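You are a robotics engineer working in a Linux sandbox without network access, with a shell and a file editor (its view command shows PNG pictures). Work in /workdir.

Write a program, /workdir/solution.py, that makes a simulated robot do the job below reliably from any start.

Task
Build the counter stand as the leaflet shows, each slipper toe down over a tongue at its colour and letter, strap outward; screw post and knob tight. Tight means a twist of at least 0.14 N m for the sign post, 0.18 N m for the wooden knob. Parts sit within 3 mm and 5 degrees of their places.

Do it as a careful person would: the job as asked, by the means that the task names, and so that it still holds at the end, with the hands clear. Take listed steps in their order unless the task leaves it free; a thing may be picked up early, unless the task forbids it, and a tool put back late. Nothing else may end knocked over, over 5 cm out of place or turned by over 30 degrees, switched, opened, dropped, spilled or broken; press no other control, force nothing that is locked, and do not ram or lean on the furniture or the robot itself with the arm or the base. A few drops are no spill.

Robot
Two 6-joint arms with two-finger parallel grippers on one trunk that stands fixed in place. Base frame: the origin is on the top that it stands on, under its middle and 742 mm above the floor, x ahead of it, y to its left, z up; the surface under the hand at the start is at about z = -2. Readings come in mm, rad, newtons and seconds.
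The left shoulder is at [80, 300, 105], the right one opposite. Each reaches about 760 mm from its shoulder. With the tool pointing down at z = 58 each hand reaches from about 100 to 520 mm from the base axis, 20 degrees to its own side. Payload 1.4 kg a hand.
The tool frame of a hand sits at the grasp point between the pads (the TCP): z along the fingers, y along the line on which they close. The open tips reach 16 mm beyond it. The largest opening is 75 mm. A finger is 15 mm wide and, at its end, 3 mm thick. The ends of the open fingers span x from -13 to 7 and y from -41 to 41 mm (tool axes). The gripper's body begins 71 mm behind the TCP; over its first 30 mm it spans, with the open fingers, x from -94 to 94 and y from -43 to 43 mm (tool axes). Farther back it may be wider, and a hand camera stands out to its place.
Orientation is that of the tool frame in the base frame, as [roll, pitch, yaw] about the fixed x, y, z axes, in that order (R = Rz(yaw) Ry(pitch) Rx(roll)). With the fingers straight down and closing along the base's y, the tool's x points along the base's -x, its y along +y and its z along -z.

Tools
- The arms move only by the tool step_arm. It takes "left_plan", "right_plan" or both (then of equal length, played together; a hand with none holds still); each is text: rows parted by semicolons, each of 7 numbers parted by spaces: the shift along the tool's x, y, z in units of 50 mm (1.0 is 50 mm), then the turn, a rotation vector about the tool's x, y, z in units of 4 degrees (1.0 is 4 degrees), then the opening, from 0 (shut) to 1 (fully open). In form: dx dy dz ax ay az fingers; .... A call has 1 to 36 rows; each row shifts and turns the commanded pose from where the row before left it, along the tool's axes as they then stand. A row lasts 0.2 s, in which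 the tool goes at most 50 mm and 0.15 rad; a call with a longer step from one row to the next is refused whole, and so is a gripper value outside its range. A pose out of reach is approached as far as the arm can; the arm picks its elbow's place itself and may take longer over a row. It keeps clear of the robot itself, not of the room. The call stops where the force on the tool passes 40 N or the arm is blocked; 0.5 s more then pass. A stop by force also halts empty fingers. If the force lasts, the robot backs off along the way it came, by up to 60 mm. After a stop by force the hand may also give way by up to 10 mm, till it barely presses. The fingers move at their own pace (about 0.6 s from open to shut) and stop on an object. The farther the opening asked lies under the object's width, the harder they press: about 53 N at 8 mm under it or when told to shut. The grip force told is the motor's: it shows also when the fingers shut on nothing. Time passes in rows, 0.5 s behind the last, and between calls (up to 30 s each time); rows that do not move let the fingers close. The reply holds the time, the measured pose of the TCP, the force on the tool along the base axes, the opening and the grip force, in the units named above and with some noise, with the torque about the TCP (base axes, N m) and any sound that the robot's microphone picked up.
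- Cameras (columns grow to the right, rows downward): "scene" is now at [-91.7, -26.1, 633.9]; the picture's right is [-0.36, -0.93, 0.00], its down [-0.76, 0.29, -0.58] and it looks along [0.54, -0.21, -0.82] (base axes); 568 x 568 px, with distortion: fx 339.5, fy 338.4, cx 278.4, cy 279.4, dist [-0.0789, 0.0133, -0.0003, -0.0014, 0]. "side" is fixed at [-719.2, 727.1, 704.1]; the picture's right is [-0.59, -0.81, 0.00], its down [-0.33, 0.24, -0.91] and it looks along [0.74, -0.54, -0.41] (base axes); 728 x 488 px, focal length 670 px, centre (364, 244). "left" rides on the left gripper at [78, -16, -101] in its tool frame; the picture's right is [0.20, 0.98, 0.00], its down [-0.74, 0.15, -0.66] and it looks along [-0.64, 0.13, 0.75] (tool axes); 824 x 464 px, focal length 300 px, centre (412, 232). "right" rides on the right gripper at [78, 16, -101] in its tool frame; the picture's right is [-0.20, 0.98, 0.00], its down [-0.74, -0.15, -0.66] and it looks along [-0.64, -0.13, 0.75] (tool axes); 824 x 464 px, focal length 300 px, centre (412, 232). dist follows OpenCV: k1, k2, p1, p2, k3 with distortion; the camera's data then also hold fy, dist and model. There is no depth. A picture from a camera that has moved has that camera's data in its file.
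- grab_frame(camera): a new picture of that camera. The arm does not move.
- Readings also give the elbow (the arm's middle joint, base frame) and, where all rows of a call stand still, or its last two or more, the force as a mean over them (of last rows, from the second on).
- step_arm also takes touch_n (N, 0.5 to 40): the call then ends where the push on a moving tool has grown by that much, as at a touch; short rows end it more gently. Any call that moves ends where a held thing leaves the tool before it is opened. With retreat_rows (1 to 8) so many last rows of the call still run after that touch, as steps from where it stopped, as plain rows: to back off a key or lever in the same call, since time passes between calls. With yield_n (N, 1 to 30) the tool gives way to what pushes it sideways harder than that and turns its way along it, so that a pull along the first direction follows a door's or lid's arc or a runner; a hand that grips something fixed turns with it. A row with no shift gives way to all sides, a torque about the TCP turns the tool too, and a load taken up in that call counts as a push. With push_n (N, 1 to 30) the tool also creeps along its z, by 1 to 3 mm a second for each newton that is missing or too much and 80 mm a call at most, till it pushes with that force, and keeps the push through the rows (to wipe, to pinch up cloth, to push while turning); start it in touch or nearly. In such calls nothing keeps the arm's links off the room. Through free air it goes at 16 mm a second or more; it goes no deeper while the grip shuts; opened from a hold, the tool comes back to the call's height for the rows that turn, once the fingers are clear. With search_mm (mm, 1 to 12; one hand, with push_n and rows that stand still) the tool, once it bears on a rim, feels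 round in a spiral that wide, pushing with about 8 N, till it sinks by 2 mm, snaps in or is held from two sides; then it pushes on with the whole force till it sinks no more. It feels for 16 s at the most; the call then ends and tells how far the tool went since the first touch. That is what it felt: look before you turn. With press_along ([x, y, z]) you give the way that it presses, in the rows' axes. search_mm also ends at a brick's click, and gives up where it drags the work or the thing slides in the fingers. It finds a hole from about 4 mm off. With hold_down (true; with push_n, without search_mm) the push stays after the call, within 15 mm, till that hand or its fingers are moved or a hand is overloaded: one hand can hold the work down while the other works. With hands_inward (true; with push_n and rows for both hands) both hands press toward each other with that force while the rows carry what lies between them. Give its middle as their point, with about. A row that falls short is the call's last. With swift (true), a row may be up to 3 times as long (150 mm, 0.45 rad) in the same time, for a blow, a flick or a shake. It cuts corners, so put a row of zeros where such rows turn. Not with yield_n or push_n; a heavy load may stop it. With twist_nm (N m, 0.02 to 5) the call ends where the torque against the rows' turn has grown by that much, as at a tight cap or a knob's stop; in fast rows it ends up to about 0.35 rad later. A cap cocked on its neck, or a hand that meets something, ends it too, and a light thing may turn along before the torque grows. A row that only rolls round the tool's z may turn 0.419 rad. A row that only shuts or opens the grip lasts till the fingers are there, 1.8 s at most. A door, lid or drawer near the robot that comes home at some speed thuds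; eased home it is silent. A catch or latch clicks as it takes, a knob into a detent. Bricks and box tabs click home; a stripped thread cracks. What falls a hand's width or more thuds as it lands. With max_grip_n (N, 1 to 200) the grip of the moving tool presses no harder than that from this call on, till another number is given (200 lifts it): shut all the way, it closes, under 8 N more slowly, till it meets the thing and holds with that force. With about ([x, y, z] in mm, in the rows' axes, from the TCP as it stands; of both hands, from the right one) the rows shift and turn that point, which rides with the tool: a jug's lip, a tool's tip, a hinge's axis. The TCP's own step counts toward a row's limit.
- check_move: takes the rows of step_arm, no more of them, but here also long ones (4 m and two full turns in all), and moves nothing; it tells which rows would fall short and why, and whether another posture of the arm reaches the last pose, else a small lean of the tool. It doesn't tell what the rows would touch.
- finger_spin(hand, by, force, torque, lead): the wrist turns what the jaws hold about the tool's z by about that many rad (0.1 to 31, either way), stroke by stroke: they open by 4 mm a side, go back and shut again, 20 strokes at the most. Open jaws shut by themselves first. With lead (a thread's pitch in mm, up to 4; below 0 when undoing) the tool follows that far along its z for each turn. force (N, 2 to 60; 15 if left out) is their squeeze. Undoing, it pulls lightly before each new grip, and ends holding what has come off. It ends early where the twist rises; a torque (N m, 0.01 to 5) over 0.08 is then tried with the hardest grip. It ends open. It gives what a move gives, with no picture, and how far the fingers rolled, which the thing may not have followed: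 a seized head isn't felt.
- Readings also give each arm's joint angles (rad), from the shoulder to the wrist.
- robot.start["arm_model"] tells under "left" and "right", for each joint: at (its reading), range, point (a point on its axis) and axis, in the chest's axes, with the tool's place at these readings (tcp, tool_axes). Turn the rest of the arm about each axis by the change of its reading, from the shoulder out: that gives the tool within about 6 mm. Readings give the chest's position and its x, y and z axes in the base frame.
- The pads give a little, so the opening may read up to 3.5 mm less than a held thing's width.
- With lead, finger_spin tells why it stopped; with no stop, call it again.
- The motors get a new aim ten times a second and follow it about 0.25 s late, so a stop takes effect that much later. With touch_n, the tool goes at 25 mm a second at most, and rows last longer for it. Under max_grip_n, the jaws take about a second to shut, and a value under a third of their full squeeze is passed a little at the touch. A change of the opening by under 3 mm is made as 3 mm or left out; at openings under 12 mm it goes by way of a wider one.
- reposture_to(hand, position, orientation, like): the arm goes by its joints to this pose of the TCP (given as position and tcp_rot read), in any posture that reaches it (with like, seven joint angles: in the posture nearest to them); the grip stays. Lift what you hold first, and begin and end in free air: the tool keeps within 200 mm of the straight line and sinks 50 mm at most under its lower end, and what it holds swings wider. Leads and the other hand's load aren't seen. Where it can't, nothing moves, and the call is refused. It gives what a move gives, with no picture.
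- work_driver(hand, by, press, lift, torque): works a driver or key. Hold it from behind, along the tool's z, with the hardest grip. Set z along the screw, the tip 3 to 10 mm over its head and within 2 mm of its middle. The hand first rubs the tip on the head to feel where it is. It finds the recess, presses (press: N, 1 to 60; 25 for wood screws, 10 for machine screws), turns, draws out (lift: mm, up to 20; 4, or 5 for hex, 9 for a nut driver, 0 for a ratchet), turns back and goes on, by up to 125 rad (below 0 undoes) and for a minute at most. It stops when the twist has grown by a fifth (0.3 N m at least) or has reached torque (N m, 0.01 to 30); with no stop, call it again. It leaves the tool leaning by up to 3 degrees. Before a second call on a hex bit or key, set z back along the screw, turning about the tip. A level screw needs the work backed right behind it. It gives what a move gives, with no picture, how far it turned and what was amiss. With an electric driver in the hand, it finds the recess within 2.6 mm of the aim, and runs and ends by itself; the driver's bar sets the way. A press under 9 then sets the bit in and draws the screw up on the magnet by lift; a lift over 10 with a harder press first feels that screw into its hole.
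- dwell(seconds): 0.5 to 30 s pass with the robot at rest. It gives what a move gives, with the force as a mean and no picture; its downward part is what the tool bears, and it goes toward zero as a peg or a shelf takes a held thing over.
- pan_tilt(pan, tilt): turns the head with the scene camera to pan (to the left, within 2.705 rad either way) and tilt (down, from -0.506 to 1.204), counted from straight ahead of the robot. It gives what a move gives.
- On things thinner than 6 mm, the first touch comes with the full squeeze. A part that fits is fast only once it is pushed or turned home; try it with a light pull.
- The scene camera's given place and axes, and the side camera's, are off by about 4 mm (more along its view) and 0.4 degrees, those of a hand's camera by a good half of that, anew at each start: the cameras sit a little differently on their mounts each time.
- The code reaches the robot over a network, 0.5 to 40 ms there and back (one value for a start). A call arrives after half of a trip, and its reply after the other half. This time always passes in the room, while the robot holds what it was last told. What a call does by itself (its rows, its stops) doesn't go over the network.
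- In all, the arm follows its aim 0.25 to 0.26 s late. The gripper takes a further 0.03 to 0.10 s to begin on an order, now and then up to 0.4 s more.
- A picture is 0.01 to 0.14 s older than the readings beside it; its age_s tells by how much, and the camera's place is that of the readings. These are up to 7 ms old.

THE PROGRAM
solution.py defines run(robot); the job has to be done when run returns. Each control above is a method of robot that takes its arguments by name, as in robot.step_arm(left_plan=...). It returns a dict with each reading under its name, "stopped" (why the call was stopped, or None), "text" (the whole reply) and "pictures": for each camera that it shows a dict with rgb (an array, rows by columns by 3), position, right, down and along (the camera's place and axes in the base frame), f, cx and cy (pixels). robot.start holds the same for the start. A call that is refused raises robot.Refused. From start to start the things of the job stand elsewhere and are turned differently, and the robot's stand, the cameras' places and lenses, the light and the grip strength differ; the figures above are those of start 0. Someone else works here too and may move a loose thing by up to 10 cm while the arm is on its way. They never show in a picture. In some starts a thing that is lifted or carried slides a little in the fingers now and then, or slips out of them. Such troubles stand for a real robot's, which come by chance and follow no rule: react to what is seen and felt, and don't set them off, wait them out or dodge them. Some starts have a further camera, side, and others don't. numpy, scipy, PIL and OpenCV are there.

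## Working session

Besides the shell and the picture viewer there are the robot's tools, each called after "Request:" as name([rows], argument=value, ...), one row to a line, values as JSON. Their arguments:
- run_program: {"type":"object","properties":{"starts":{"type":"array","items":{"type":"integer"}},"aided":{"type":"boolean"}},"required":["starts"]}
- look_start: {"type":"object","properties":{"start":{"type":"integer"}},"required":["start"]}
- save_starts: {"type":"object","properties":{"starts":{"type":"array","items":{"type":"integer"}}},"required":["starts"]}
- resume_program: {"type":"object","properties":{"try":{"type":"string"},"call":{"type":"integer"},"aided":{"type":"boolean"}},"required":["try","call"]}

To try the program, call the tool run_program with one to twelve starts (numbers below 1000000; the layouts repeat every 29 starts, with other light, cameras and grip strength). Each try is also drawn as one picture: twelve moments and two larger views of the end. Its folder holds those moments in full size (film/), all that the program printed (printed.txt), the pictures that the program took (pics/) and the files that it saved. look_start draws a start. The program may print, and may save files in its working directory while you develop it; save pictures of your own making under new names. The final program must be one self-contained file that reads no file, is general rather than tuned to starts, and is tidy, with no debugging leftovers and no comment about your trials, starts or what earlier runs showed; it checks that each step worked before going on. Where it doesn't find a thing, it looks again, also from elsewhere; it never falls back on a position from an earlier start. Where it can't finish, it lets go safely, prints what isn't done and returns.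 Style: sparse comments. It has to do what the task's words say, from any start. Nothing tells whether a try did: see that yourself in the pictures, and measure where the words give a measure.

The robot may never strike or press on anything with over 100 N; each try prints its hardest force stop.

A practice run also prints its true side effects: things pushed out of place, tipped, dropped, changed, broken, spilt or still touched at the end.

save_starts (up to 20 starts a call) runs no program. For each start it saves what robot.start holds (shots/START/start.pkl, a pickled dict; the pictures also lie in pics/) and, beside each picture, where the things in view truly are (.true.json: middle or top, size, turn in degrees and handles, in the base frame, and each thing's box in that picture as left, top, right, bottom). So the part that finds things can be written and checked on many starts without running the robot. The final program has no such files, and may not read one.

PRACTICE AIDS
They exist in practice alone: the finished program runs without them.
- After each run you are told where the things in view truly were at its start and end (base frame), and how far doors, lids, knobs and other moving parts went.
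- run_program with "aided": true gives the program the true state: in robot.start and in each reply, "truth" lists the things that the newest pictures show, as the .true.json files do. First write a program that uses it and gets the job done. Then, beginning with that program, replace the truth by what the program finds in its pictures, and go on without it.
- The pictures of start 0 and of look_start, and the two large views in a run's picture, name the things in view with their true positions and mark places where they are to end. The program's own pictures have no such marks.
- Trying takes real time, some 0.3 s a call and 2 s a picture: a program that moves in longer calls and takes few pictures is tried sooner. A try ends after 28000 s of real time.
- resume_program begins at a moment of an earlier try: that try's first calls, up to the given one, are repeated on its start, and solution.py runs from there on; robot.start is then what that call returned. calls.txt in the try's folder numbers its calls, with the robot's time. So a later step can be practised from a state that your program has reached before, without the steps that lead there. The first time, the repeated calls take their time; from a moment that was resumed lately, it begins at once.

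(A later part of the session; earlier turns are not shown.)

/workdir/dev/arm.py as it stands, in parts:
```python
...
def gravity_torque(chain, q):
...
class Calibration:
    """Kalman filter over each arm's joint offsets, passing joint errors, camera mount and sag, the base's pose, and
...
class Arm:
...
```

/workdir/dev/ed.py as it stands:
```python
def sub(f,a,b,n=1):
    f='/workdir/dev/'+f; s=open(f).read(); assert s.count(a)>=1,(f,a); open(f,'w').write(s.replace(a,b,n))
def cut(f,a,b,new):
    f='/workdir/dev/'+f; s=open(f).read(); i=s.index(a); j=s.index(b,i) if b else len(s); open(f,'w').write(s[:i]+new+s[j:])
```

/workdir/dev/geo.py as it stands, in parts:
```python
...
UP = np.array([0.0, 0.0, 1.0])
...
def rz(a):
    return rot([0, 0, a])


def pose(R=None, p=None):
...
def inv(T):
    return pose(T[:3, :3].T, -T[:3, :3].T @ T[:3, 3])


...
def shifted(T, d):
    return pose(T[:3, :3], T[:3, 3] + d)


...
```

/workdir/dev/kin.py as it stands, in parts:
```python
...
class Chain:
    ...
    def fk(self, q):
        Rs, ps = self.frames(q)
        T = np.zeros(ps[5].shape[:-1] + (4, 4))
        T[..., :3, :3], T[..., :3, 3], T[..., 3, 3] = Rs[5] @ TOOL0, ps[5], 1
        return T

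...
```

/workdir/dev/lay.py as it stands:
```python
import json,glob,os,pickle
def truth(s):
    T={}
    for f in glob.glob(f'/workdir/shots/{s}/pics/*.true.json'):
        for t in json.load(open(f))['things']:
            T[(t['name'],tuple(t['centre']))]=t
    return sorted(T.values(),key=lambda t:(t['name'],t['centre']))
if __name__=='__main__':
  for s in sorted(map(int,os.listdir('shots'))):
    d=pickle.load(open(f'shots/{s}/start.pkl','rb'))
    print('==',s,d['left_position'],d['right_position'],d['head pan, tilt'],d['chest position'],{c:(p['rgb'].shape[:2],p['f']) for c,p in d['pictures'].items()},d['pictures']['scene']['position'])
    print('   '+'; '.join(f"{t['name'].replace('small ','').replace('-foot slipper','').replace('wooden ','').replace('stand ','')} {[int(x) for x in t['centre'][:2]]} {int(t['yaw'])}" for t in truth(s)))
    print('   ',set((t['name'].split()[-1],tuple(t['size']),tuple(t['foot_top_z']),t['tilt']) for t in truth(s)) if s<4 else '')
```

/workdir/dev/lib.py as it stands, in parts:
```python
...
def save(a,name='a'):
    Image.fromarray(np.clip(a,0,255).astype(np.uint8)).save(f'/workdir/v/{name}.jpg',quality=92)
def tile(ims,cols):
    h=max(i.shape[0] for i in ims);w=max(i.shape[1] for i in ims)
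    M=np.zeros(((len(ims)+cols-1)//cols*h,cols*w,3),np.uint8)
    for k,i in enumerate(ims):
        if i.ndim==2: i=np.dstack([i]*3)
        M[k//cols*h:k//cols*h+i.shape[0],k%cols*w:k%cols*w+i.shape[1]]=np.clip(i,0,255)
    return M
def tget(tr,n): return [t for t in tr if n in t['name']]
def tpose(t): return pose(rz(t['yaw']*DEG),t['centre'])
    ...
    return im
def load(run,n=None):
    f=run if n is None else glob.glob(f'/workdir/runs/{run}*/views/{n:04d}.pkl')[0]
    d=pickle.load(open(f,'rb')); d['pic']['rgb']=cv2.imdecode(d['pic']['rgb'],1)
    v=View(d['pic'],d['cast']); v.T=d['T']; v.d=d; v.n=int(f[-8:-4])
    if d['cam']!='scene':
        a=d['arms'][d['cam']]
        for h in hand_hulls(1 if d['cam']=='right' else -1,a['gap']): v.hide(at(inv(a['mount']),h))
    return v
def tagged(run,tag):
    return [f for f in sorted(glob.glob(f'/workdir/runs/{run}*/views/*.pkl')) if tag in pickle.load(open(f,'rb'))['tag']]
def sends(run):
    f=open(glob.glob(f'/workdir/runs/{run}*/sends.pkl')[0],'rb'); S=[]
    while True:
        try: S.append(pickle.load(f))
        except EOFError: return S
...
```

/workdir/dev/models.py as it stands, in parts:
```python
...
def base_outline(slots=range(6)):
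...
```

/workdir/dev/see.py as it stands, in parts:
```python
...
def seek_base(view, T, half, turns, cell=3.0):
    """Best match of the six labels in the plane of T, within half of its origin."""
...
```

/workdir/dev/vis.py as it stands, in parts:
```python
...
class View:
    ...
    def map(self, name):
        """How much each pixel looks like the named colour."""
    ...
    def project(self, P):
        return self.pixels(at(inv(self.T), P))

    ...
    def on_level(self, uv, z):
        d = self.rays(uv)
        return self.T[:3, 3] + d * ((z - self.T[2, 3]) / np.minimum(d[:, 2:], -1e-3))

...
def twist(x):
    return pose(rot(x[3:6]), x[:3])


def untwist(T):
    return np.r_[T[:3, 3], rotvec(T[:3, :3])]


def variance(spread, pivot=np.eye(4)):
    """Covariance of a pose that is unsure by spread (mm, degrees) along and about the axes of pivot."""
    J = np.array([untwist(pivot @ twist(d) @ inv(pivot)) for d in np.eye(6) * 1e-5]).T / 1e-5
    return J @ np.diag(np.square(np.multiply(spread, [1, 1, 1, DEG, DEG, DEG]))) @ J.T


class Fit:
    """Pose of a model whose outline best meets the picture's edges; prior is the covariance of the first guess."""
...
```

Request:
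run_program(starts=[1,10,20,23], aided=true)

```text
start 1: the program ran to its end; ended at 253 s after 142 calls; force stops 0; side effects: none; picture: runs/019_start1/film.png
truly, at the start (base frame, mm): stand base middle [402.0, 194.0, 11.0], turned 11.0 degrees; small orange right-foot slipper middle [387.0, -178.0, 15.0], turned -23.0 degrees; small orange left-foot slipper middle [394.0, 549.0, 15.0], turned 179.0 degrees; small purple right-foot slipper middle [42.0, 567.0, 15.0], turned -154.0 degrees; small purple left-foot slipper middle [590.0, -61.0, 15.0], turned 14.0 degrees; small teal right-foot slipper middle [231.0, -197.0, 15.0], turned -21.0 degrees; small teal left-foot slipper middle [234.0, 571.0, 15.0], turned -175.0 degrees; wooden tongue middle [135.0, 380.0, 57.0], turned -89.0 degrees; wooden tongue middle [169.0, 381.0, 57.0], turned -89.0 degrees; wooden tongue middle [209.0, 381.0, 57.0], turned -89.0 degrees; wooden tongue middle [255.0, 382.0, 57.0], turned -89.0 degrees; wooden tongue middle [295.0, 383.0, 57.0], turned -89.0 degrees; wooden tongue middle [329.0, 384.0, 57.0], turned -89.0 degrees; stand sign middle [156.0, 1.0, 16.0], turned 61.0 degrees; sign post middle [449.0, -10.0, 131.0], turned -81.0 degrees; wooden knob middle [159.0, 97.0, 5.0], turned 61.0 degrees
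truly, at the end (base frame, mm): stand base middle [402.0, 194.0, 11.0], turned 11.0 degrees; small orange right-foot slipper middle [387.0, -178.0, 15.0], turned -23.0 degrees; small orange left-foot slipper middle [394.0, 549.0, 15.0], turned 179.0 degrees; small purple right-foot slipper middle [42.0, 567.0, 15.0], turned -154.0 degrees; small purple left-foot slipper middle [590.0, -61.0, 15.0], turned 14.0 degrees; small teal right-foot slipper middle [231.0, -197.0, 15.0], turned -21.0 degrees; small teal left-foot slipper middle [234.0, 571.0, 15.0], turned -175.0 degrees; wooden tongue middle [135.0, 380.0, 57.0], turned -89.0 degrees; wooden tongue middle [169.0, 381.0, 57.0], turned -89.0 degrees; wooden tongue middle [209.0, 381.0, 57.0], turned -89.0 degrees; wooden tongue middle [255.0, 382.0, 57.0], turned -89.0 degrees; wooden tongue middle [295.0, 383.0, 57.0], turned -89.0 degrees; wooden tongue middle [329.0, 384.0, 57.0], turned -89.0 degrees; stand sign middle [156.0, 1.0, 16.0], turned 61.0 degrees; sign post middle [449.0, -10.0, 131.0], turned -81.0 degrees; wooden knob middle [159.0, 97.0, 5.0], turned 61.0 degrees
CRASH try: f(robot)
         ~^^^^^^^
  File "solution.py", line 2247, in run
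    sc.survey(); checkpoint(rig); note('cpu', time.process_time() - t0)
    ~~~~~~~~~^^
  File "solution.py", line 1627, in survey
    self.find(thing)
    ~~~~~~~~~^^^^^^^
  File "solution.py", line 1604, in find
    raise Trouble("the %s is nowhere to be seen" % thing.name)
<run_path>.Trouble: the rack is nowhere to be seen

start 10: the program ran to its end; ended at 277 s after 157 calls; force stops 0; side effects: none; picture: runs/019_start10/film.png
truly, at the start (base frame, mm): stand base middle [551.0, -207.0, 18.0], turned 7.0 degrees; small orange right-foot slipper middle [373.0, -504.0, 22.0], turned 16.0 degrees; small orange left-foot slipper middle [445.0, 118.0, 22.0], turned -178.0 degrees; small purple right-foot slipper middle [183.0, 143.0, 22.0], turned 13.0 degrees; small purple left-foot slipper middle [608.0, -578.0, 22.0], turned 98.0 degrees; small teal right-foot slipper middle [170.0, -653.0, 22.0], turned 46.0 degrees; small teal left-foot slipper middle [324.0, 134.0, 22.0], turned -173.0 degrees; wooden tongue middle [173.0, -116.0, 64.0], turned -74.0 degrees; wooden tongue middle [205.0, -107.0, 64.0], turned -74.0 degrees; wooden tongue middle [244.0, -95.0, 64.0], turned -74.0 degrees; wooden tongue middle [288.0, -82.0, 64.0], turned -74.0 degrees; wooden tongue middle [326.0, -71.0, 64.0], turned -74.0 degrees; wooden tongue middle [359.0, -61.0, 64.0], turned -74.0 degrees; stand sign middle [253.0, -234.0, 23.0], turned -140.0 degrees; sign post middle [579.0, -414.0, 137.0], turned -73.0 degrees; wooden knob middle [277.0, -340.0, 12.0], turned 154.0 degrees
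truly, at the end (base frame, mm): stand base middle [551.0, -207.0, 18.0], turned 7.0 degrees; small orange right-foot slipper middle [373.0, -504.0, 22.0], turned 16.0 degrees; small orange left-foot slipper middle [445.0, 118.0, 22.0], turned -178.0 degrees; small purple right-foot slipper middle [183.0, 143.0, 22.0], turned 13.0 degrees; small purple left-foot slipper middle [608.0, -578.0, 22.0], turned 98.0 degrees; small teal right-foot slipper middle [170.0, -653.0, 22.0], turned 46.0 degrees; small teal left-foot slipper middle [324.0, 134.0, 22.0], turned -173.0 degrees; wooden tongue middle [173.0, -116.0, 64.0], turned -74.0 degrees; wooden tongue middle [205.0, -107.0, 64.0], turned -74.0 degrees; wooden tongue middle [244.0, -95.0, 64.0], turned -74.0 degrees; wooden tongue middle [288.0, -82.0, 64.0], turned -74.0 degrees; wooden tongue middle [326.0, -71.0, 64.0], turned -74.0 degrees; wooden tongue middle [359.0, -61.0, 64.0], turned -74.0 degrees; stand sign middle [253.0, -234.0, 23.0], turned -140.0 degrees; sign post middle [579.0, -414.0, 137.0], turned -72.0 degrees; wooden knob middle [277.0, -340.0, 12.0], turned 154.0 degrees
CRASH try: f(robot)
         ~^^^^^^^
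  File "solution.py", line 2247, in run
    sc.survey(); checkpoint(rig); note('cpu', time.process_time() - t0)
    ~~~~~~~~~^^
  File "solution.py", line 1627, in survey
    self.find(thing)
    ~~~~~~~~~^^^^^^^
  File "solution.py", line 1604, in find
    raise Trouble("the %s is nowhere to be seen" % thing.name)
<run_path>.Trouble: the rack is nowhere to be seen

start 20: the program ran to its end; ended at 314 s after 176 calls; force stops 0; side effects: none; picture: runs/019_start20/film.png
truly, at the start (base frame, mm): stand base middle [279.0, -208.0, 15.0], turned -16.0 degrees; small orange right-foot slipper middle [297.0, -601.0, 19.0], turned -7.0 degrees; small orange left-foot slipper middle [471.0, 128.0, 19.0], turned 167.0 degrees; small purple right-foot slipper middle [230.0, 144.0, 19.0], turned 169.0 degrees; small purple left-foot slipper middle [467.0, -647.0, 19.0], turned 141.0 degrees; small teal right-foot slipper middle [55.0, -567.0, 19.0], turned 63.0 degrees; small teal left-foot slipper middle [338.0, 140.0, 19.0], turned -169.0 degrees; wooden tongue middle [286.0, 1.0, 62.0], turned -99.0 degrees; wooden tongue middle [319.0, -4.0, 62.0], turned -99.0 degrees; wooden tongue middle [359.0, -10.0, 62.0], turned -99.0 degrees; wooden tongue middle [404.0, -17.0, 62.0], turned -99.0 degrees; wooden tongue middle [444.0, -23.0, 62.0], turned -99.0 degrees; wooden tongue middle [477.0, -29.0, 62.0], turned -99.0 degrees; stand sign middle [557.0, -250.0, 20.0], turned 111.0 degrees; sign post middle [486.0, -448.0, 135.0], turned -121.0 degrees; wooden knob middle [140.0, -423.0, 9.0], turned 16.0 degrees
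truly, at the end (base frame, mm): stand base middle [279.0, -208.0, 15.0], turned -16.0 degrees; small orange right-foot slipper middle [297.0, -601.0, 19.0], turned -7.0 degrees; small orange left-foot slipper middle [471.0, 128.0, 19.0], turned 167.0 degrees; small purple right-foot slipper middle [230.0, 144.0, 19.0], turned 169.0 degrees; small purple left-foot slipper middle [467.0, -647.0, 19.0], turned 141.0 degrees; small teal right-foot slipper middle [55.0, -567.0, 19.0], turned 63.0 degrees; small teal left-foot slipper middle [338.0, 140.0, 19.0], turned -169.0 degrees; wooden tongue middle [286.0, 1.0, 62.0], turned -99.0 degrees; wooden tongue middle [319.0, -4.0, 62.0], turned -99.0 degrees; wooden tongue middle [359.0, -10.0, 62.0], turned -99.0 degrees; wooden tongue middle [404.0, -17.0, 62.0], turned -99.0 degrees; wooden tongue middle [444.0, -23.0, 62.0], turned -99.0 degrees; wooden tongue middle [477.0, -29.0, 62.0], turned -99.0 degrees; stand sign middle [557.0, -250.0, 20.0], turned 111.0 degrees; sign post middle [486.0, -448.0, 135.0], turned -121.0 degrees; wooden knob middle [140.0, -423.0, 9.0], turned 16.0 degrees
CRASH try: f(robot)
         ~^^^^^^^
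  File "solution.py", line 2247, in run
    sc.survey(); checkpoint(rig); note('cpu', time.process_time() - t0)
    ~~~~~~~~~^^
  File "solution.py", line 1627, in survey
    self.find(thing)
    ~~~~~~~~~^^^^^^^
  File "solution.py", line 1604, in find
    raise Trouble("the %s is nowhere to be seen" % thing.name)
<run_path>.Trouble: the rack is nowhere to be seen

start 23: the program ran to its end; ended at 250 s after 155 calls; force stops 0; side effects: none; picture: runs/019_start23/film.png
truly, at the start (base frame, mm): stand base middle [368.0, 265.0, 19.0], turned 90.0 degrees; small orange right-foot slipper middle [361.0, -62.0, 23.0], turned 16.0 degrees; small orange left-foot slipper middle [444.0, 635.0, 23.0], turned 175.0 degrees; small purple right-foot slipper middle [67.0, 586.0, 23.0], turned -92.0 degrees; small purple left-foot slipper middle [474.0, -212.0, 23.0], turned -80.0 degrees; small teal right-foot slipper middle [103.0, -113.0, 23.0], turned -178.0 degrees; small teal left-foot slipper middle [255.0, 603.0, 23.0], turned 175.0 degrees; wooden tongue middle [178.0, 438.0, 65.0], turned -87.0 degrees; wooden tongue middle [218.0, 440.0, 65.0], turned -87.0 degrees; wooden tongue middle [264.0, 443.0, 65.0], turned -87.0 degrees; wooden tongue middle [304.0, 445.0, 65.0], turned -87.0 degrees; wooden tongue middle [338.0, 446.0, 65.0], turned -87.0 degrees; stand sign middle [141.0, 121.0, 24.0], turned -72.0 degrees; sign post middle [572.0, 81.0, 138.0], turned -110.0 degrees; wooden knob middle [484.0, 97.0, 13.0], turned -149.0 degrees; tongue rack middle [241.0, 442.0, 10.0], turned -87.0 degrees
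truly, at the end (base frame, mm): stand base middle [368.0, 265.0, 19.0], turned 90.0 degrees; small orange right-foot slipper middle [361.0, -62.0, 23.0], turned 16.0 degrees; small orange left-foot slipper middle [444.0, 635.0, 23.0], turned 175.0 degrees; small purple right-foot slipper middle [67.0, 586.0, 23.0], turned -92.0 degrees; small purple left-foot slipper middle [474.0, -212.0, 23.0], turned -80.0 degrees; small teal right-foot slipper middle [103.0, -113.0, 23.0], turned -178.0 degrees; small teal left-foot slipper middle [255.0, 603.0, 23.0], turned 175.0 degrees; wooden tongue middle [144.0, 437.0, 65.0], turned -87.0 degrees; wooden tongue middle [178.0, 438.0, 65.0], turned -87.0 degrees; wooden tongue middle [218.0, 440.0, 65.0], turned -87.0 degrees; wooden tongue middle [264.0, 443.0, 65.0], turned -87.0 degrees; wooden tongue middle [304.0, 445.0, 65.0], turned -87.0 degrees; wooden tongue middle [338.0, 446.0, 65.0], turned -87.0 degrees; stand sign middle [141.0, 121.0, 24.0], turned -72.0 degrees; sign post middle [572.0, 81.0, 138.0], turned -110.0 degrees; wooden knob middle [484.0, 97.0, 13.0], turned -149.0 degrees
CRASH try: f(robot)
         ~^^^^^^^
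  File "solution.py", line 2247, in run
    sc.survey(); checkpoint(rig); note('cpu', time.process_time() - t0)
    ~~~~~~~~~^^
  File "solution.py", line 1627, in survey
    self.find(thing)
    ~~~~~~~~~^^^^^^^
  File "solution.py", line 1604, in find
    raise Trouble("the %s is nowhere to be seen" % thing.name)
<run_path>.Trouble: the rack is nowhere to be seen
```

```bash
cd /workdir/runs; grep -v " pic " 019_start1/log.txt | cut -c1-150 | head -90
```

```text
  30.2 stand 0.87 0.98
  30.2 leaflet 0.37 [451.9 593.0 -1.5] 0.07
  30.2   seek rack 0.40/0.59 0.41/0.59 0.08/0.16 0.07/0.14
  30.2   seek rack 0.35/0.49 0.34/0.48 0.10/0.19 0.11/0.19
  30.2   seek rack 0.05/0.14 0.05/0.14 0.04/0.11 0.04/0.11
  30.2   seek purple slipper 1 0.32/0.55 0.40/0.70 0.11/0.26 0.10/0.27
  30.2   seek purple slipper 1 0.37/0.67 0.17/0.33 0.28/0.51 0.09/0.19
  30.2   seek purple slipper 1 0.34/0.54 0.18/0.31 0.14/0.27 0.17/0.32
  30.2   seek purple slipper 2
  30.2   seek purple slipper 2
  30.2   seek purple slipper 2
  30.2   seek teal slipper 1 0.89/0.92 0.78/0.84 0.61/0.70 0.45/0.53
  30.2   seek teal slipper 1 0.88/0.93 0.76/0.83 0.45/0.56 0.50/0.61
  30.2   seek teal slipper 1 0.88/0.94 0.52/0.63 0.11/0.22 0.07/0.15
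  30.2   seek teal slipper 2 0.78/0.84 0.61/0.70 0.16/0.33 0.22/0.36
  30.2   seek teal slipper 2 0.76/0.83 0.45/0.56 0.10/0.23 0.12/0.26
  30.2   seek teal slipper 2
  30.2   seek orange slipper 1 0.78/0.89 0.44/0.57 0.48/0.75 0.59/0.95
  30.2   seek orange slipper 1 0.76/0.95 0.47/0.67 0.58/0.91 0.45/0.68
  30.2   seek orange slipper 1 0.72/0.88 0.48/0.64 0.12/0.30 0.10/0.22
  30.2   seek orange slipper 2 0.48/0.75 0.59/0.95 0.19/0.43 0.16/0.36
  30.2   seek orange slipper 2 0.58/0.91 0.45/0.68 0.22/0.38 0.12/0.25
  30.2   seek orange slipper 2
  30.2   seek sign 0.83/0.95 0.83/0.95 0.07/0.24 0.07/0.24
  30.2   seek sign 0.81/0.92 0.81/0.92
  30.2   seek sign 0.83/0.93 0.83/0.93
  30.2   seek post 0.48/0.98 0.10/0.39
  30.2   seek post 0.37/0.98
  30.2   seek post 0.56/0.96
  30.2   seek knob 0.72/0.93 0.22/0.49
  30.2   seek knob 0.74/0.94
  30.2   seek knob 0.75/0.91 0.09/0.39
  35.3 right mount 0.99 [-3.0 1.2 2.5 0.0 -0.0 0.0 -0.1]
  36.7 right mount 1.00 [-0.8 -0.2 1.0 0.0 -0.0 0.0 -0.2]
  45.8   base right True 254 0.99 [-0.05 -0.10 -0.05 0.06 -0.06 0.00 -0.01] 2.23
  53.6   base right True 254 0.98 [-0.01 0.00 -0.00 -0.01 -0.01 -0.00 0.04] 5.31
  57.3   base right True 268 0.98 [-0.04 -0.03 0.01 0.01 -0.02 0.00 -0.03] 4.36
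  61.8   base right True 269 0.98 [-0.04 -0.00 -0.00 0.00 -0.01 -0.01 0.06] 5.58
  66.4   base right True 204 0.97 [0.02 -0.02 0.01 -0.02 0.03 -0.00 -0.01] 6.80
  77.0 left mount 0.99 [-1.4 3.6 2.0 -0.0 0.0 0.0 0.2]
  78.3 left mount 1.00 [-0.09 0.07 0.36 -0.00 -0.00 -0.00 -0.05]
  82.2   base left True 264 0.98 [-0.06 -0.06 -0.02 0.01 -0.05 -0.00 0.08] 7.32
  91.3   base left True 225 0.98 [-0.05 -0.11 0.02 0.10 -0.05 0.01 0.10] 10.64
  98.2   base left True 237 0.98 [0.00 -0.04 -0.01 0.01 0.03 0.01 0.10] 13.86
 103.1   base left True 227 0.96 [-0.06 -0.06 0.06 0.04 -0.04 -0.01 0.11] 24.54
 106.7   base left True 269 0.95 [-0.04 0.01 0.04 -0.00 0.00 -0.01 0.12] 41.14
 110.7   base left True 103 0.99 [-1.3 0.3 -1.5 0.0 0.1 -0.0 0.0] 3.95
 110.7   seek knob 0.49/0.93
 110.7   seek rack 0.32/0.42 0.32/0.42
 117.4   base left True 81 0.99 [-0.8 1.3 -0.9 -0.0 -0.0 0.1 0.1] 6.72
 117.4   seek teal slipper 2 0.55/0.76 0.63/0.89 0.14/0.29 0.11/0.30
 117.4 foot teal slipper 2 0.91 0.96
 117.4   seek rack 0.29/0.43 0.29/0.43 0.21/0.40 0.20/0.39
 125.5   base left True 267 0.96 [-1.7 -2.3 -0.5 -0.4 0.4 -0.3 0.1] 38.17
 125.5   seek rack 0.14/0.22 0.14/0.23 0.03/0.09 0.03/0.08
 133.7   base left False 0 0.00 [0.00 0.00 0.00 0.00 0.00 0.00 0.00] 38.17
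 133.7   seek orange slipper 2 0.22/0.68 0.11/0.36 0.10/0.36
 133.7   seek rack 0.29/0.44 0.30/0.44 0.03/0.10 0.03/0.10
 141.5   base left True 200 0.99 [-1.8 -0.6 -3.1 0.1 0.2 -0.0 0.0] 13.43
 141.5   seek purple slipper 1 0.78/0.85 0.44/0.52 0.31/0.44 0.48/0.65
 141.5   seek knob 0.47/0.97
 141.5   seek rack 0.38/0.47 0.38/0.47 0.06/0.11 0.06/0.12
 149.9   base left False 0 0.00 [0.00 0.00 0.00 0.00 0.00 0.00 0.00] 13.43
 149.9   seek orange slipper 2 0.67/0.76 0.40/0.47 0.14/0.26 0.11/0.19
 149.9 foot orange slipper 2 0.76 0.96
 149.9   seek rack 0.40/0.50 0.40/0.51 0.02/0.06 0.02/0.05
 174.4   seek rack 0.48/0.68 0.48/0.68 0.05/0.10 0.04/0.09
 174.4   seek rack 0.39/0.54 0.40/0.55 0.07/0.19 0.07/0.19
 174.4   seek rack
 178.2   base left False 0 0.00 [0.00 0.00 0.00 0.00 0.00 0.00 0.00] 13.43
 178.2   seek rack 0.39/0.47 0.39/0.47 0.04/0.10 0.04/0.10
 185.8   base left True 150 0.99 [-0.0 0.9 -2.1 0.2 -0.0 -0.0 0.0] 8.70
 185.8   seek rack 0.36/0.48 0.35/0.47 0.02/0.09 0.02/0.09
 192.8   base left True 56 0.98 [-0.35 0.23 -0.42 -0.10 -0.03 -0.01 0.09] 1.51
 192.8   seek rack 0.24/0.36 0.24/0.36 0.02/0.06 0.02/0.05
 197.2   base right False 0 0.00 [0.00 0.00 0.00 0.00 0.00 0.00 0.00] 1.51
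 197.2   seek rack
 200.2   base right False 0 0.00 [0.00 0.00 0.00 0.00 0.00 0.00 0.00] 1.51
 200.2   seek rack
 206.6   base left False 0 0.00 [0.00 0.00 0.00 0.00 0.00 0.00 0.00] 1.51
 206.6   seek rack
 209.6   base right True 132 0.54 [-2.2 -0.3 -3.8 -0.2 0.2 -0.0 0.0] 9.53
 209.6   seek rack
 214.1   base left False 0 0.00 [0.00 0.00 0.00 0.00 0.00 0.00 0.00] 9.53
 214.1   seek rack
 216.7   base left True 42 0.81 [1.8 -1.6 1.1 -0.1 0.0 0.1 0.0] 8.30
 216.7   seek rack
 223.8   base left True 114 0.99 [3.3 1.0 2.2 -0.2 -0.2 0.0 0.0] 21.89
 223.8   seek rack
 226.4   base left True 284 0.99 [1.7 0.5 0.8 -0.4 0.0 0.2 -0.0] 17.06
```

```bash
cd /workdir/dev; grep "pic.*scene" ../runs/019_start1/log.txt | head -3; cat > s2.py <<'E'
from lib import *
ims=[]
for r in ('019_start1/','019_start20'):
    fs=[f for f in sorted(glob.glob(f'/workdir/runs/{r}/views/*.pkl'))][:3]
    V=[load(f) for f in fs]; ims+=[v.rgb for v in V]
    if r=='019_start1/':
        ims+=[255*np.dstack([v.map('wood'),v.map('teal'),v.map('purple')]) for v in V]
        v=V[1]; uv=v.project(np.array([590,-61,15.])).astype(int); print(v.hsv[uv[1]-2:uv[1]+3,uv[0]-6:uv[0]+7:3].reshape(-1,3).T)
save(tile(ims,3))
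E
python3 s2.py; for r in 10 20 23; do grep -v " pic " ../runs/019_start$r/log.txt | cut -c1-110 | head -32 | awk '{printf "%s %s %s %s %s| ", $3,$4,$5,$6,$7} END{print ""}'; done
```

```text
  19.6   pic 10 scene 
  21.1   pic 12 scene 
  22.7   pic 14 scene 
[[292.95 261.77 261.76 261.51 262.01 290.1  261.04 260.69 261.07 262.26 287.29 260.63 259.81 260.36 262.38 284.59 260.49 259.37 259.84 262.15 282.87 260.27 259.18
  259.53 261.38]
 [  0.18   0.32   0.32   0.31   0.32   0.19   0.32   0.32   0.31   0.33   0.19   0.32   0.32   0.31   0.33   0.2    0.33   0.32   0.32   0.33   0.21   0.33   0.33
    0.32   0.33]
 [155.57 176.67 182.57 195.78 187.23 158.89 181.58 185.47 197.46 183.36 160.33 183.37 186.13 195.18 180.24 159.72 180.79 183.7  189.39 180.02 158.12 177.55 180.33
  183.68 183.15]]
0.83 0.88   | 0.34 [519.8 159.8 0.2] 0.09| rack 0.56/0.65 0.56/0.65 0.03/0.05 0.03/0.04| rack 0.66/0.74 0.66/0.74 0.05/0.14 0.05/0.14| rack 0.69/0.76 0.71/0.77 0.11/0.31 0.11/0.31| purple slipper 1 0.81/0.86 0.58/0.67| purple slipper 1 0.81/0.87 0.81/0.88| purple slipper 1 0.85/0.90 0.73/0.82| purple slipper 2  | purple slipper 2 0.81/0.88 0.55/0.66| purple slipper 2 0.73/0.82 0.51/0.62| teal slipper 1 0.68/0.72 0.49/0.58| teal slipper 1 0.66/0.70 0.51/0.61| teal slipper 1 0.83/0.88 0.52/0.61| teal slipper 2  | teal slipper 2 0.56/0.72 0.38/0.50| teal slipper 2 0.61/0.87 0.47/0.66| orange slipper 1 0.73/0.89 0.48/0.62| orange slipper 1 0.68/0.84 0.78/0.91| orange slipper 1 0.83/0.95 0.74/0.90| orange slipper 2 0.73/0.89 0.48/0.62| orange slipper 2 0.68/0.84 0.43/0.55| orange slipper 2 0.74/0.90 0.48/0.62| sign 0.72/0.81 0.72/0.81 0.13/0.27 0.13/0.27| sign 0.79/0.86 0.79/0.86 0.13/0.31 0.13/0.31| sign 0.83/0.92 0.83/0.92 0.09/0.26 0.09/0.26| post 0.05/0.16   | post 0.69/0.94   | post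 0.69/0.92   | knob 0.09/0.22   | knob 0.64/0.95   | knob 0.68/0.92   | 
0.88 0.98   | 0.34 [556.4 117.6 -2.5] -0.09| rack 0.68/0.91 0.69/0.91 0.11/0.17 0.11/0.17| rack 0.69/0.89 0.70/0.89 0.05/0.17 0.05/0.17| rack 0.63/0.80 0.62/0.79 0.03/0.12 0.04/0.13| purple slipper 1 0.75/0.80 0.54/0.63| purple slipper 1 0.78/0.82 0.79/0.87| purple slipper 1 0.68/0.71 0.81/0.90| purple slipper 2 0.75/0.80 0.54/0.63| purple slipper 2 0.78/0.82 0.54/0.64| purple slipper 2 0.68/0.71 0.46/0.54| teal slipper 1 0.84/0.91 0.54/0.62| teal slipper 1 0.77/0.84 0.47/0.55| teal slipper 1 0.67/0.72 0.46/0.53| teal slipper 2  | teal slipper 2  | teal slipper 2 0.15/0.62 0.12/0.51| orange slipper 1 0.68/0.83 0.46/0.60| orange slipper 1 0.68/0.81 0.66/0.78| orange slipper 1 0.64/0.73 0.76/0.90| orange slipper 2 0.68/0.83 0.46/0.60| orange slipper 2 0.68/0.81 0.49/0.62| orange slipper 2 0.64/0.73 0.40/0.50| sign 0.18/0.78 0.18/0.78  | sign 0.80/0.96 0.80/0.96 0.09/0.27 0.09/0.27| sign 0.81/0.95 0.81/0.95 0.07/0.18 0.07/0.18| post 0.03/0.10   | post 0.73/0.96   | post 0.65/0.93   | knob 0.14/0.33   | knob 0.61/0.81   | knob 0.52/0.79   | 
0.86 0.97   | 0.37 [496.3 646.0 0.2] 0.06| rack 0.39/0.54 0.38/0.53 0.15/0.26 0.15/0.26| rack 0.41/0.57 0.40/0.56 0.13/0.24 0.14/0.25| rack 0.06/0.13 0.06/0.13 0.04/0.12 0.04/0.12| purple slipper 1 0.65/0.71 0.49/0.58| purple slipper 1 0.60/0.65 0.53/0.62| purple slipper 1 0.61/0.67 0.54/0.62| purple slipper 2  | purple slipper 2  | purple slipper 2 0.13/0.58 0.14/0.55| teal slipper 1 0.83/0.86 0.50/0.57| teal slipper 1 0.82/0.87 0.56/0.65| teal slipper 1 0.85/0.90 0.60/0.68| teal slipper 2 0.65/0.87 0.52/0.72| teal slipper 2 0.57/0.74 0.46/0.63| teal slipper 2  | orange slipper 1 0.75/0.86 0.49/0.64| orange slipper 1 0.80/0.94 0.45/0.62| orange slipper 1 0.83/0.92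 0.48/0.60| orange slipper 2 0.53/0.83 0.54/0.82| orange slipper 2 0.54/0.76 0.61/0.86| orange slipper 2  | sign 0.82/0.97 0.82/0.97 0.03/0.13 0.03/0.13| sign 0.84/0.98 0.84/0.98 0.03/0.12 0.03/0.12| sign 0.86/0.98 0.86/0.98 0.07/0.23 0.07/0.23| post 0.73/0.95 0.03/0.13  | post 0.62/0.92 0.40/0.77  | post 0.85/0.98   | knob 0.62/0.87 0.21/0.41 0.18/0.70 0.18/0.81| knob 0.60/0.89   | knob 0.65/0.87 0.08/0.53  | 
```

View /workdir/v/a.jpg

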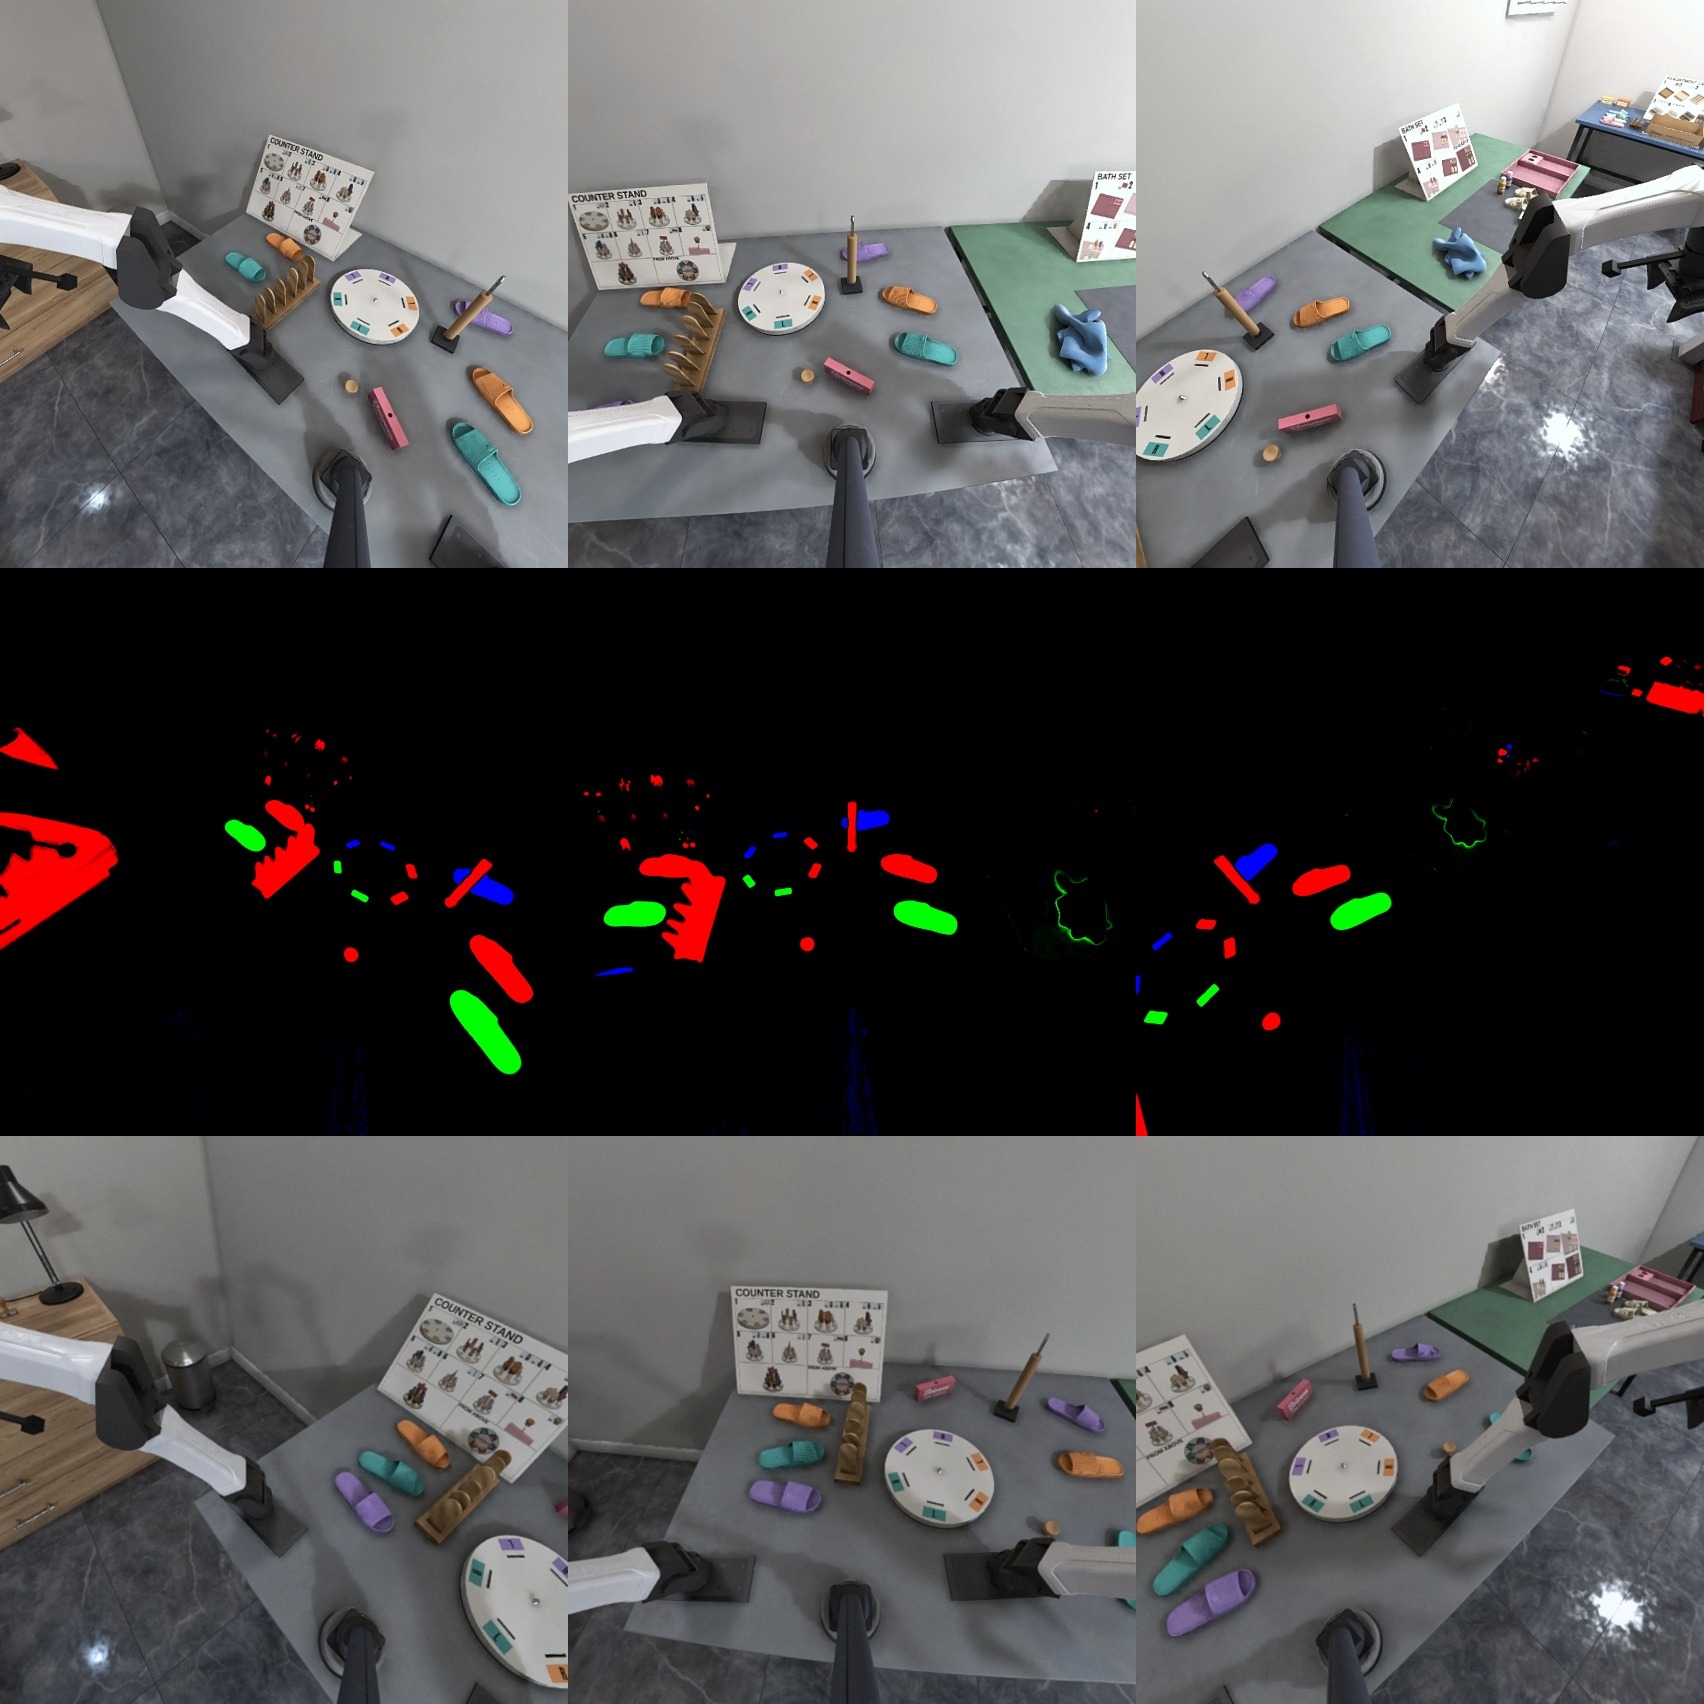

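```bash
cd /workdir/dev; for r in 1 10 20 23; do for a in left right; do grep "base $a" ../runs/019_start$r/log.txt | awk '$5>25{printf "%s%d ", ($4=="True"?"":"x"), $NF} END{print ""}'; done; done; cat > s2.py <<'E'
from lib import *
v=load('019_start1/',12)
for z in (0,10,20): print(v.on_level([(200,402),(192,443),(368,400),(370,441)],z)[:,:2].ravel())
E
python3 s2.py; grep foot ../runs/019*/log.txt | cut -c12-; ls old
```

```text
7 10 13 24 41 3 6 38 13 8 1 8 21 17 46 x73 
2 5 4 5 6 9 15 6 
12 29 54 3 29 26 15 13 8 
7 3 4 5 1 7 2 3 13 4 1 1 0 2 9 
16 x162 11 23 44 15 17 8 11 7 x0 8 10 16 3 2 x2 
2 4 5 8 16 2 3 4 0 7 19 5 0 
6 27 31 x72 x66 x150 x66 32 23 29 9 8 1 11 4 7 2 5 x106 11 
0 15 16 16 47 x4 31 
_start1/log.txt: 117.4 foot teal slipper 2 0.91 0.96
_start1/log.txt: 149.9 foot orange slipper 2 0.76 0.96
_start10/log.txt: 119.1 foot orange slipper 2 0.95 0.98
_start20/log.txt: 121.4 foot teal slipper 1 0.75 0.86
_start20/log.txt: 136.0 foot purple slipper 2 0.86 0.80
_start20/log.txt: 136.0 foot orange slipper 2 0.86 0.88
_start23/log.txt: 141.4 foot teal slipper 2 0.59 0.62
arm1.py
cal.pkl
cal1.py
cal2.py
cal3.py
cal4.py
cal5.py
carry1.py
fing.py
s1.py
s10.py
s11.py
s2.py
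s3.py
s4.py
s5.py
s6.py
s7.py
s8.py
s9.py
slip.npy
slipT.pkl
t1.py
t11.py
t2.py
t3.py
t4.py
t5.py
t6.py
t7.py
t8.py
t9.py
tlib.py
vis1.pyTraceback (most recent call last):
  File "/workdir/dev/s2.py", line 2, in <module>
    v=load('019_start1/',12)
  File "/workdir/dev/lib.py", line 30, in load
    f=run if n is None else glob.glob(f'/workdir/runs/{run}*/views/{n:04d}.pkl')[0]
                            ~~~~~~~~~~~~~~~~~~~~~~~~~~~~~~~~~~~~~~~~~~~~~~~~~~~~^^^
IndexError: list index out of range
```

```bash
cd /workdir/dev; python3 - <<'E'
from ed import *
sub('lib.py',"def load(run,n=None):\n    f=run if n is None else glob.glob(f'/workdir/runs/{run}*/views/{n:04d}.pkl')[0]","def rdir(run): return sorted(glob.glob(f'/workdir/runs/{run}*'),key=len)[0]\ndef load(run,n=None):\n    f=run if n is None else rdir(run)+f'/views/{n:04d}.pkl'")
sub('lib.py',"glob.glob(f'/workdir/runs/{run}*/sends.pkl')[0]","rdir(run)+'/sends.pkl'")
sub('lib.py',"glob.glob(f'/workdir/runs/{run}*/views/*.pkl')","glob.glob(rdir(run)+'/views/*.pkl')")
E
cat > s2.py <<'E'
from lib import *
v=load('019_start1',12)
for z in (0,10,20): print(v.on_level([(200,402),(192,443),(368,400),(370,441)],z)[:,:2].ravel())
D={}
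for s in (1,10,20,23):
    run='019_start%d'%s; S=sends(run); D[s]=[]
    for f in sorted(glob.glob(rdir(run)+'/views/*.pkl')):
        v=load(f); c=v.d['cam']
        if c=='scene': continue
        F=Fit(base_outline([]),v,v.d['base'],variance([8,8,8,2,2,2]),10)
        if F.share<.6:
            g=seek_base(v,v.d['base'],70,[0])[1]; F=Fit(base_outline([]),v,g,variance([15,15,15,4,4,4]),12)
        F=Fit(base_outline(),v,F.T,variance([20,20,20,5,5,5]),3)
        if F.met<100 or F.share<.7: continue
        ss=[x for x in S if x['arm']==c and x['n']<v.n]
        path=np.vstack([np.vstack([x['aims']]) for x in ss]); lag=np.array([5,17,14,12,10,9])*1e-3; cur=path[0]; sl=np.zeros(6)
        for a in path:
            now=np.clip(cur,a-lag,a+lag); sl=np.clip(sl-(now-cur)/.003,-1,1); cur=now
        ch=Chain(c); q=ss[-1]['reading']
        D[s].append(dict(c=c,q=q,sl=sl,mount=inv(ch.fk(q))@v.told,M=inv(v.T)@F.T,info=F.info,B=v.d['base'],n=v.n,cm=v.d['arms'][c]['mount']))
    print(s,[d['c'][0] for d in D[s]])
pickle.dump(D,open('/tmp/cal.pkl','wb'))
E
python3 s2.py; cat > s4.py <<'E'
from lib import *
from lay import truth
D=pickle.load(open('/tmp/cal.pkl','rb'))
G=dict(off=np.r_[.015,.015,.02,.04,.04,.04],mount=np.r_[.3,.3,.3,[.003]*3],sag=np.array([1e-6,4e-4,8e-4,1.5e-3,1e-6,1e-6]),
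  foot=np.r_[3,3,3,.01,.01,1e-6],gear=np.full(6,.01),play=np.full(6,.003),sag2=np.array([1e-6,1e-3,1e-3,3e-3,1e-2,2e-2]),ecs=np.full(6,.01),ecc=np.full(6,.01),tip=np.r_[3,3,3,.02,.02,.02])
def solve(s,extra,show=False):
    names=['off','mount','sag']+extra; sd=np.concatenate([G[k] for k in names]); n=len(sd); d=D[s]
    def pred(x,o,dq=0):
        p=dict(zip(names,(x[4+n*(o['c']=='right'):][:n]*sd).reshape(-1,6))); g=lambda k:p.get(k,np.zeros(6)); ch=CH[o['c']]; L=o['L']
        q=o['q']+dq+g('off')+(Arm.SAG+g('sag')+g('sag2'))*L+np.tanh(L/.05)*[0,0,0,0,.0015,0]+(Arm.PLAY+g('play'))*o['sl']+g('gear')*(o['q']-[0,.3,1.3,.7,0,0])+g('ecs')*np.sin(o['q'])+g('ecc')*np.cos(o['q'])
        A=pose(p=ch.foot)
        return inv(A@twist(g('foot'))@inv(A)@ch.fk(q)@twist(g('tip'))@M0[o['c']]@twist(g('mount')))@B0@pose(rz(x[3]/100),x[:3])
    t=tget(truth(s),'base')[0]; B0=shifted(tpose(t),8*UP); M0={o['c']:o['cm'] for o in d[::-1]}; x0=np.zeros(4+2*n)
    for o in d:
        o['L']=gravity_torque(CH[o['c']],o['q']); P=inv(pred(x0,o)); J=np.array([untwist(P@pred(x0,o,e)) for e in np.diag(Calibration.PASSING)]).T
        o['W']=np.linalg.inv(np.linalg.cholesky(J@J.T+np.linalg.inv(o['info'])+variance([.08]*3+[.03]*3)))
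    f=lambda x:np.r_[np.ravel([o['W']@untwist(inv(pred(x,o))@o['M']) for o in d]),x[4:]]
    r=optimize.least_squares(f,x0,method='lm',max_nfev=6*len(x0)); e=(r.fun[:6*len(d)].reshape(-1,6)**2).sum(1); L=np.array([o['c']=='left' for o in d])
    if show:
        print(s,r.x[:4],e.round())
        for k,nm in enumerate(names): print('  ',nm,*[(r.x[4+n*a:][:n]*sd).reshape(-1,6)[k]*(np.r_[1,1,1,1e3,1e3,1e3] if nm in('foot','mount','tip') else 1e3) for a in (0,1)])
    return '%3d (%.1f %.1f)'%(2*r.cost,e[L].mean(),e[~L].mean())
CH={c:Chain(c) for c in('left','right')}
if __name__=='__main__':
  for ex in ([],['foot'],['gear'],['play'],['sag2'],['ecs','ecc'],['tip']): print(ex,[solve(s,ex) for s in D])
E
python3 s4.py
```

```text
[ 105.94  177.97   20.69  180.46  109.24 -207.95   23.44 -195.48]
[ 103.03  175.2    19.1   177.65  106.28 -204.71   21.82 -192.43]
[ 100.12  172.43   17.52  174.84  103.31 -201.47   20.19 -189.39]Traceback (most recent call last):
  File "/workdir/dev/s2.py", line 16, in <module>
    path=np.vstack([np.vstack([x['aims']]) for x in ss]); lag=np.array([5,17,14,12,10,9])*1e-3; cur=path[0]; sl=np.zeros(6)
    return _nx.concatenate(arrs, 0, dtype=dtype, casting=casting)
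           ~~~~~~~~~~~~~~~^^^^^^^^^^^^^^^^^^^^^^^^^^^^^^^^^^^^^^^
ValueError: all the input array dimensions except for the concatenation axis must match exactly, but along dimension 1, the array at index 0 has size 6 and the array at index 3 has size 0
Traceback (most recent call last):
  File "/workdir/dev/s4.py", line 3, in <module>
    D=pickle.load(open('/tmp/cal.pkl','rb'))
                  ~~~~^^^^^^^^^^^^^^^^^^^^^
FileNotFoundError: [Errno 2] No such file or directory: '/tmp/cal.pkl'
```

```bash
cd /workdir/dev; sed -i "s/np.vstack(\[x\['aims'\]\])/x['aims'].reshape(-1,6)/" s2.py; python3 s2.py | tail -4; time python3 s4.py
```

```text
1 ['r', 'r', 'r', 'r', 'r', 'l', 'l', 'l', 'l', 'l', 'l', 'l', 'l', 'l', 'l', 'l', 'r', 'l', 'l']
10 ['r', 'r', 'r', 'r', 'r', 'l', 'l', 'l', 'l', 'l', 'l', 'r', 'r', 'l', 'l', 'r', 'r', 'r', 'r', 'l', 'r', 'r']
20 ['r', 'r', 'r', 'r', 'r', 'l', 'l', 'l', 'l', 'l', 'l', 'l', 'l', 'r', 'l', 'r', 'l', 'r', 'l', 'r', 'l', 'l', 'r', 'l']
23 ['r', 'r', 'r', 'r', 'r', 'l', 'l', 'l', 'l', 'l', 'l', 'l', 'l', 'l', 'l', 'l', 'l', 'l', 'r', 'l', 'l']
[] ['369 (22.7 8.5)', '191 (15.4 2.0)', '661 (38.0 7.4)', '755 (38.1 25.5)']
['foot'] [' 72 (4.1 0.8)', ' 60 (3.0 0.9)', '527 (31.3 2.8)', ' 55 (1.9 1.3)']
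['gear'] ['252 (15.6 4.4)', '178 (14.5 1.8)', '599 (35.2 5.4)', '435 (19.2 20.1)']
['play'] ['334 (21.0 6.4)', '184 (15.1 1.8)', '620 (35.2 7.4)', '657 (32.0 22.9)']
['sag2'] ['279 (16.8 4.9)', '185 (15.0 1.9)', '638 (36.7 7.6)', '553 (25.4 22.2)']
['ecs', 'ecc'] ['238 (14.6 4.1)', '173 (14.1 1.7)', '556 (32.1 4.3)', '362 (15.5 14.8)']
['tip'] ['349 (22.7 6.8)', '178 (15.1 2.0)', '626 (35.7 8.8)', '737 (37.8 25.4)']
real	0m20.834s
user	0m20.968s
sys	0m0.036s
```

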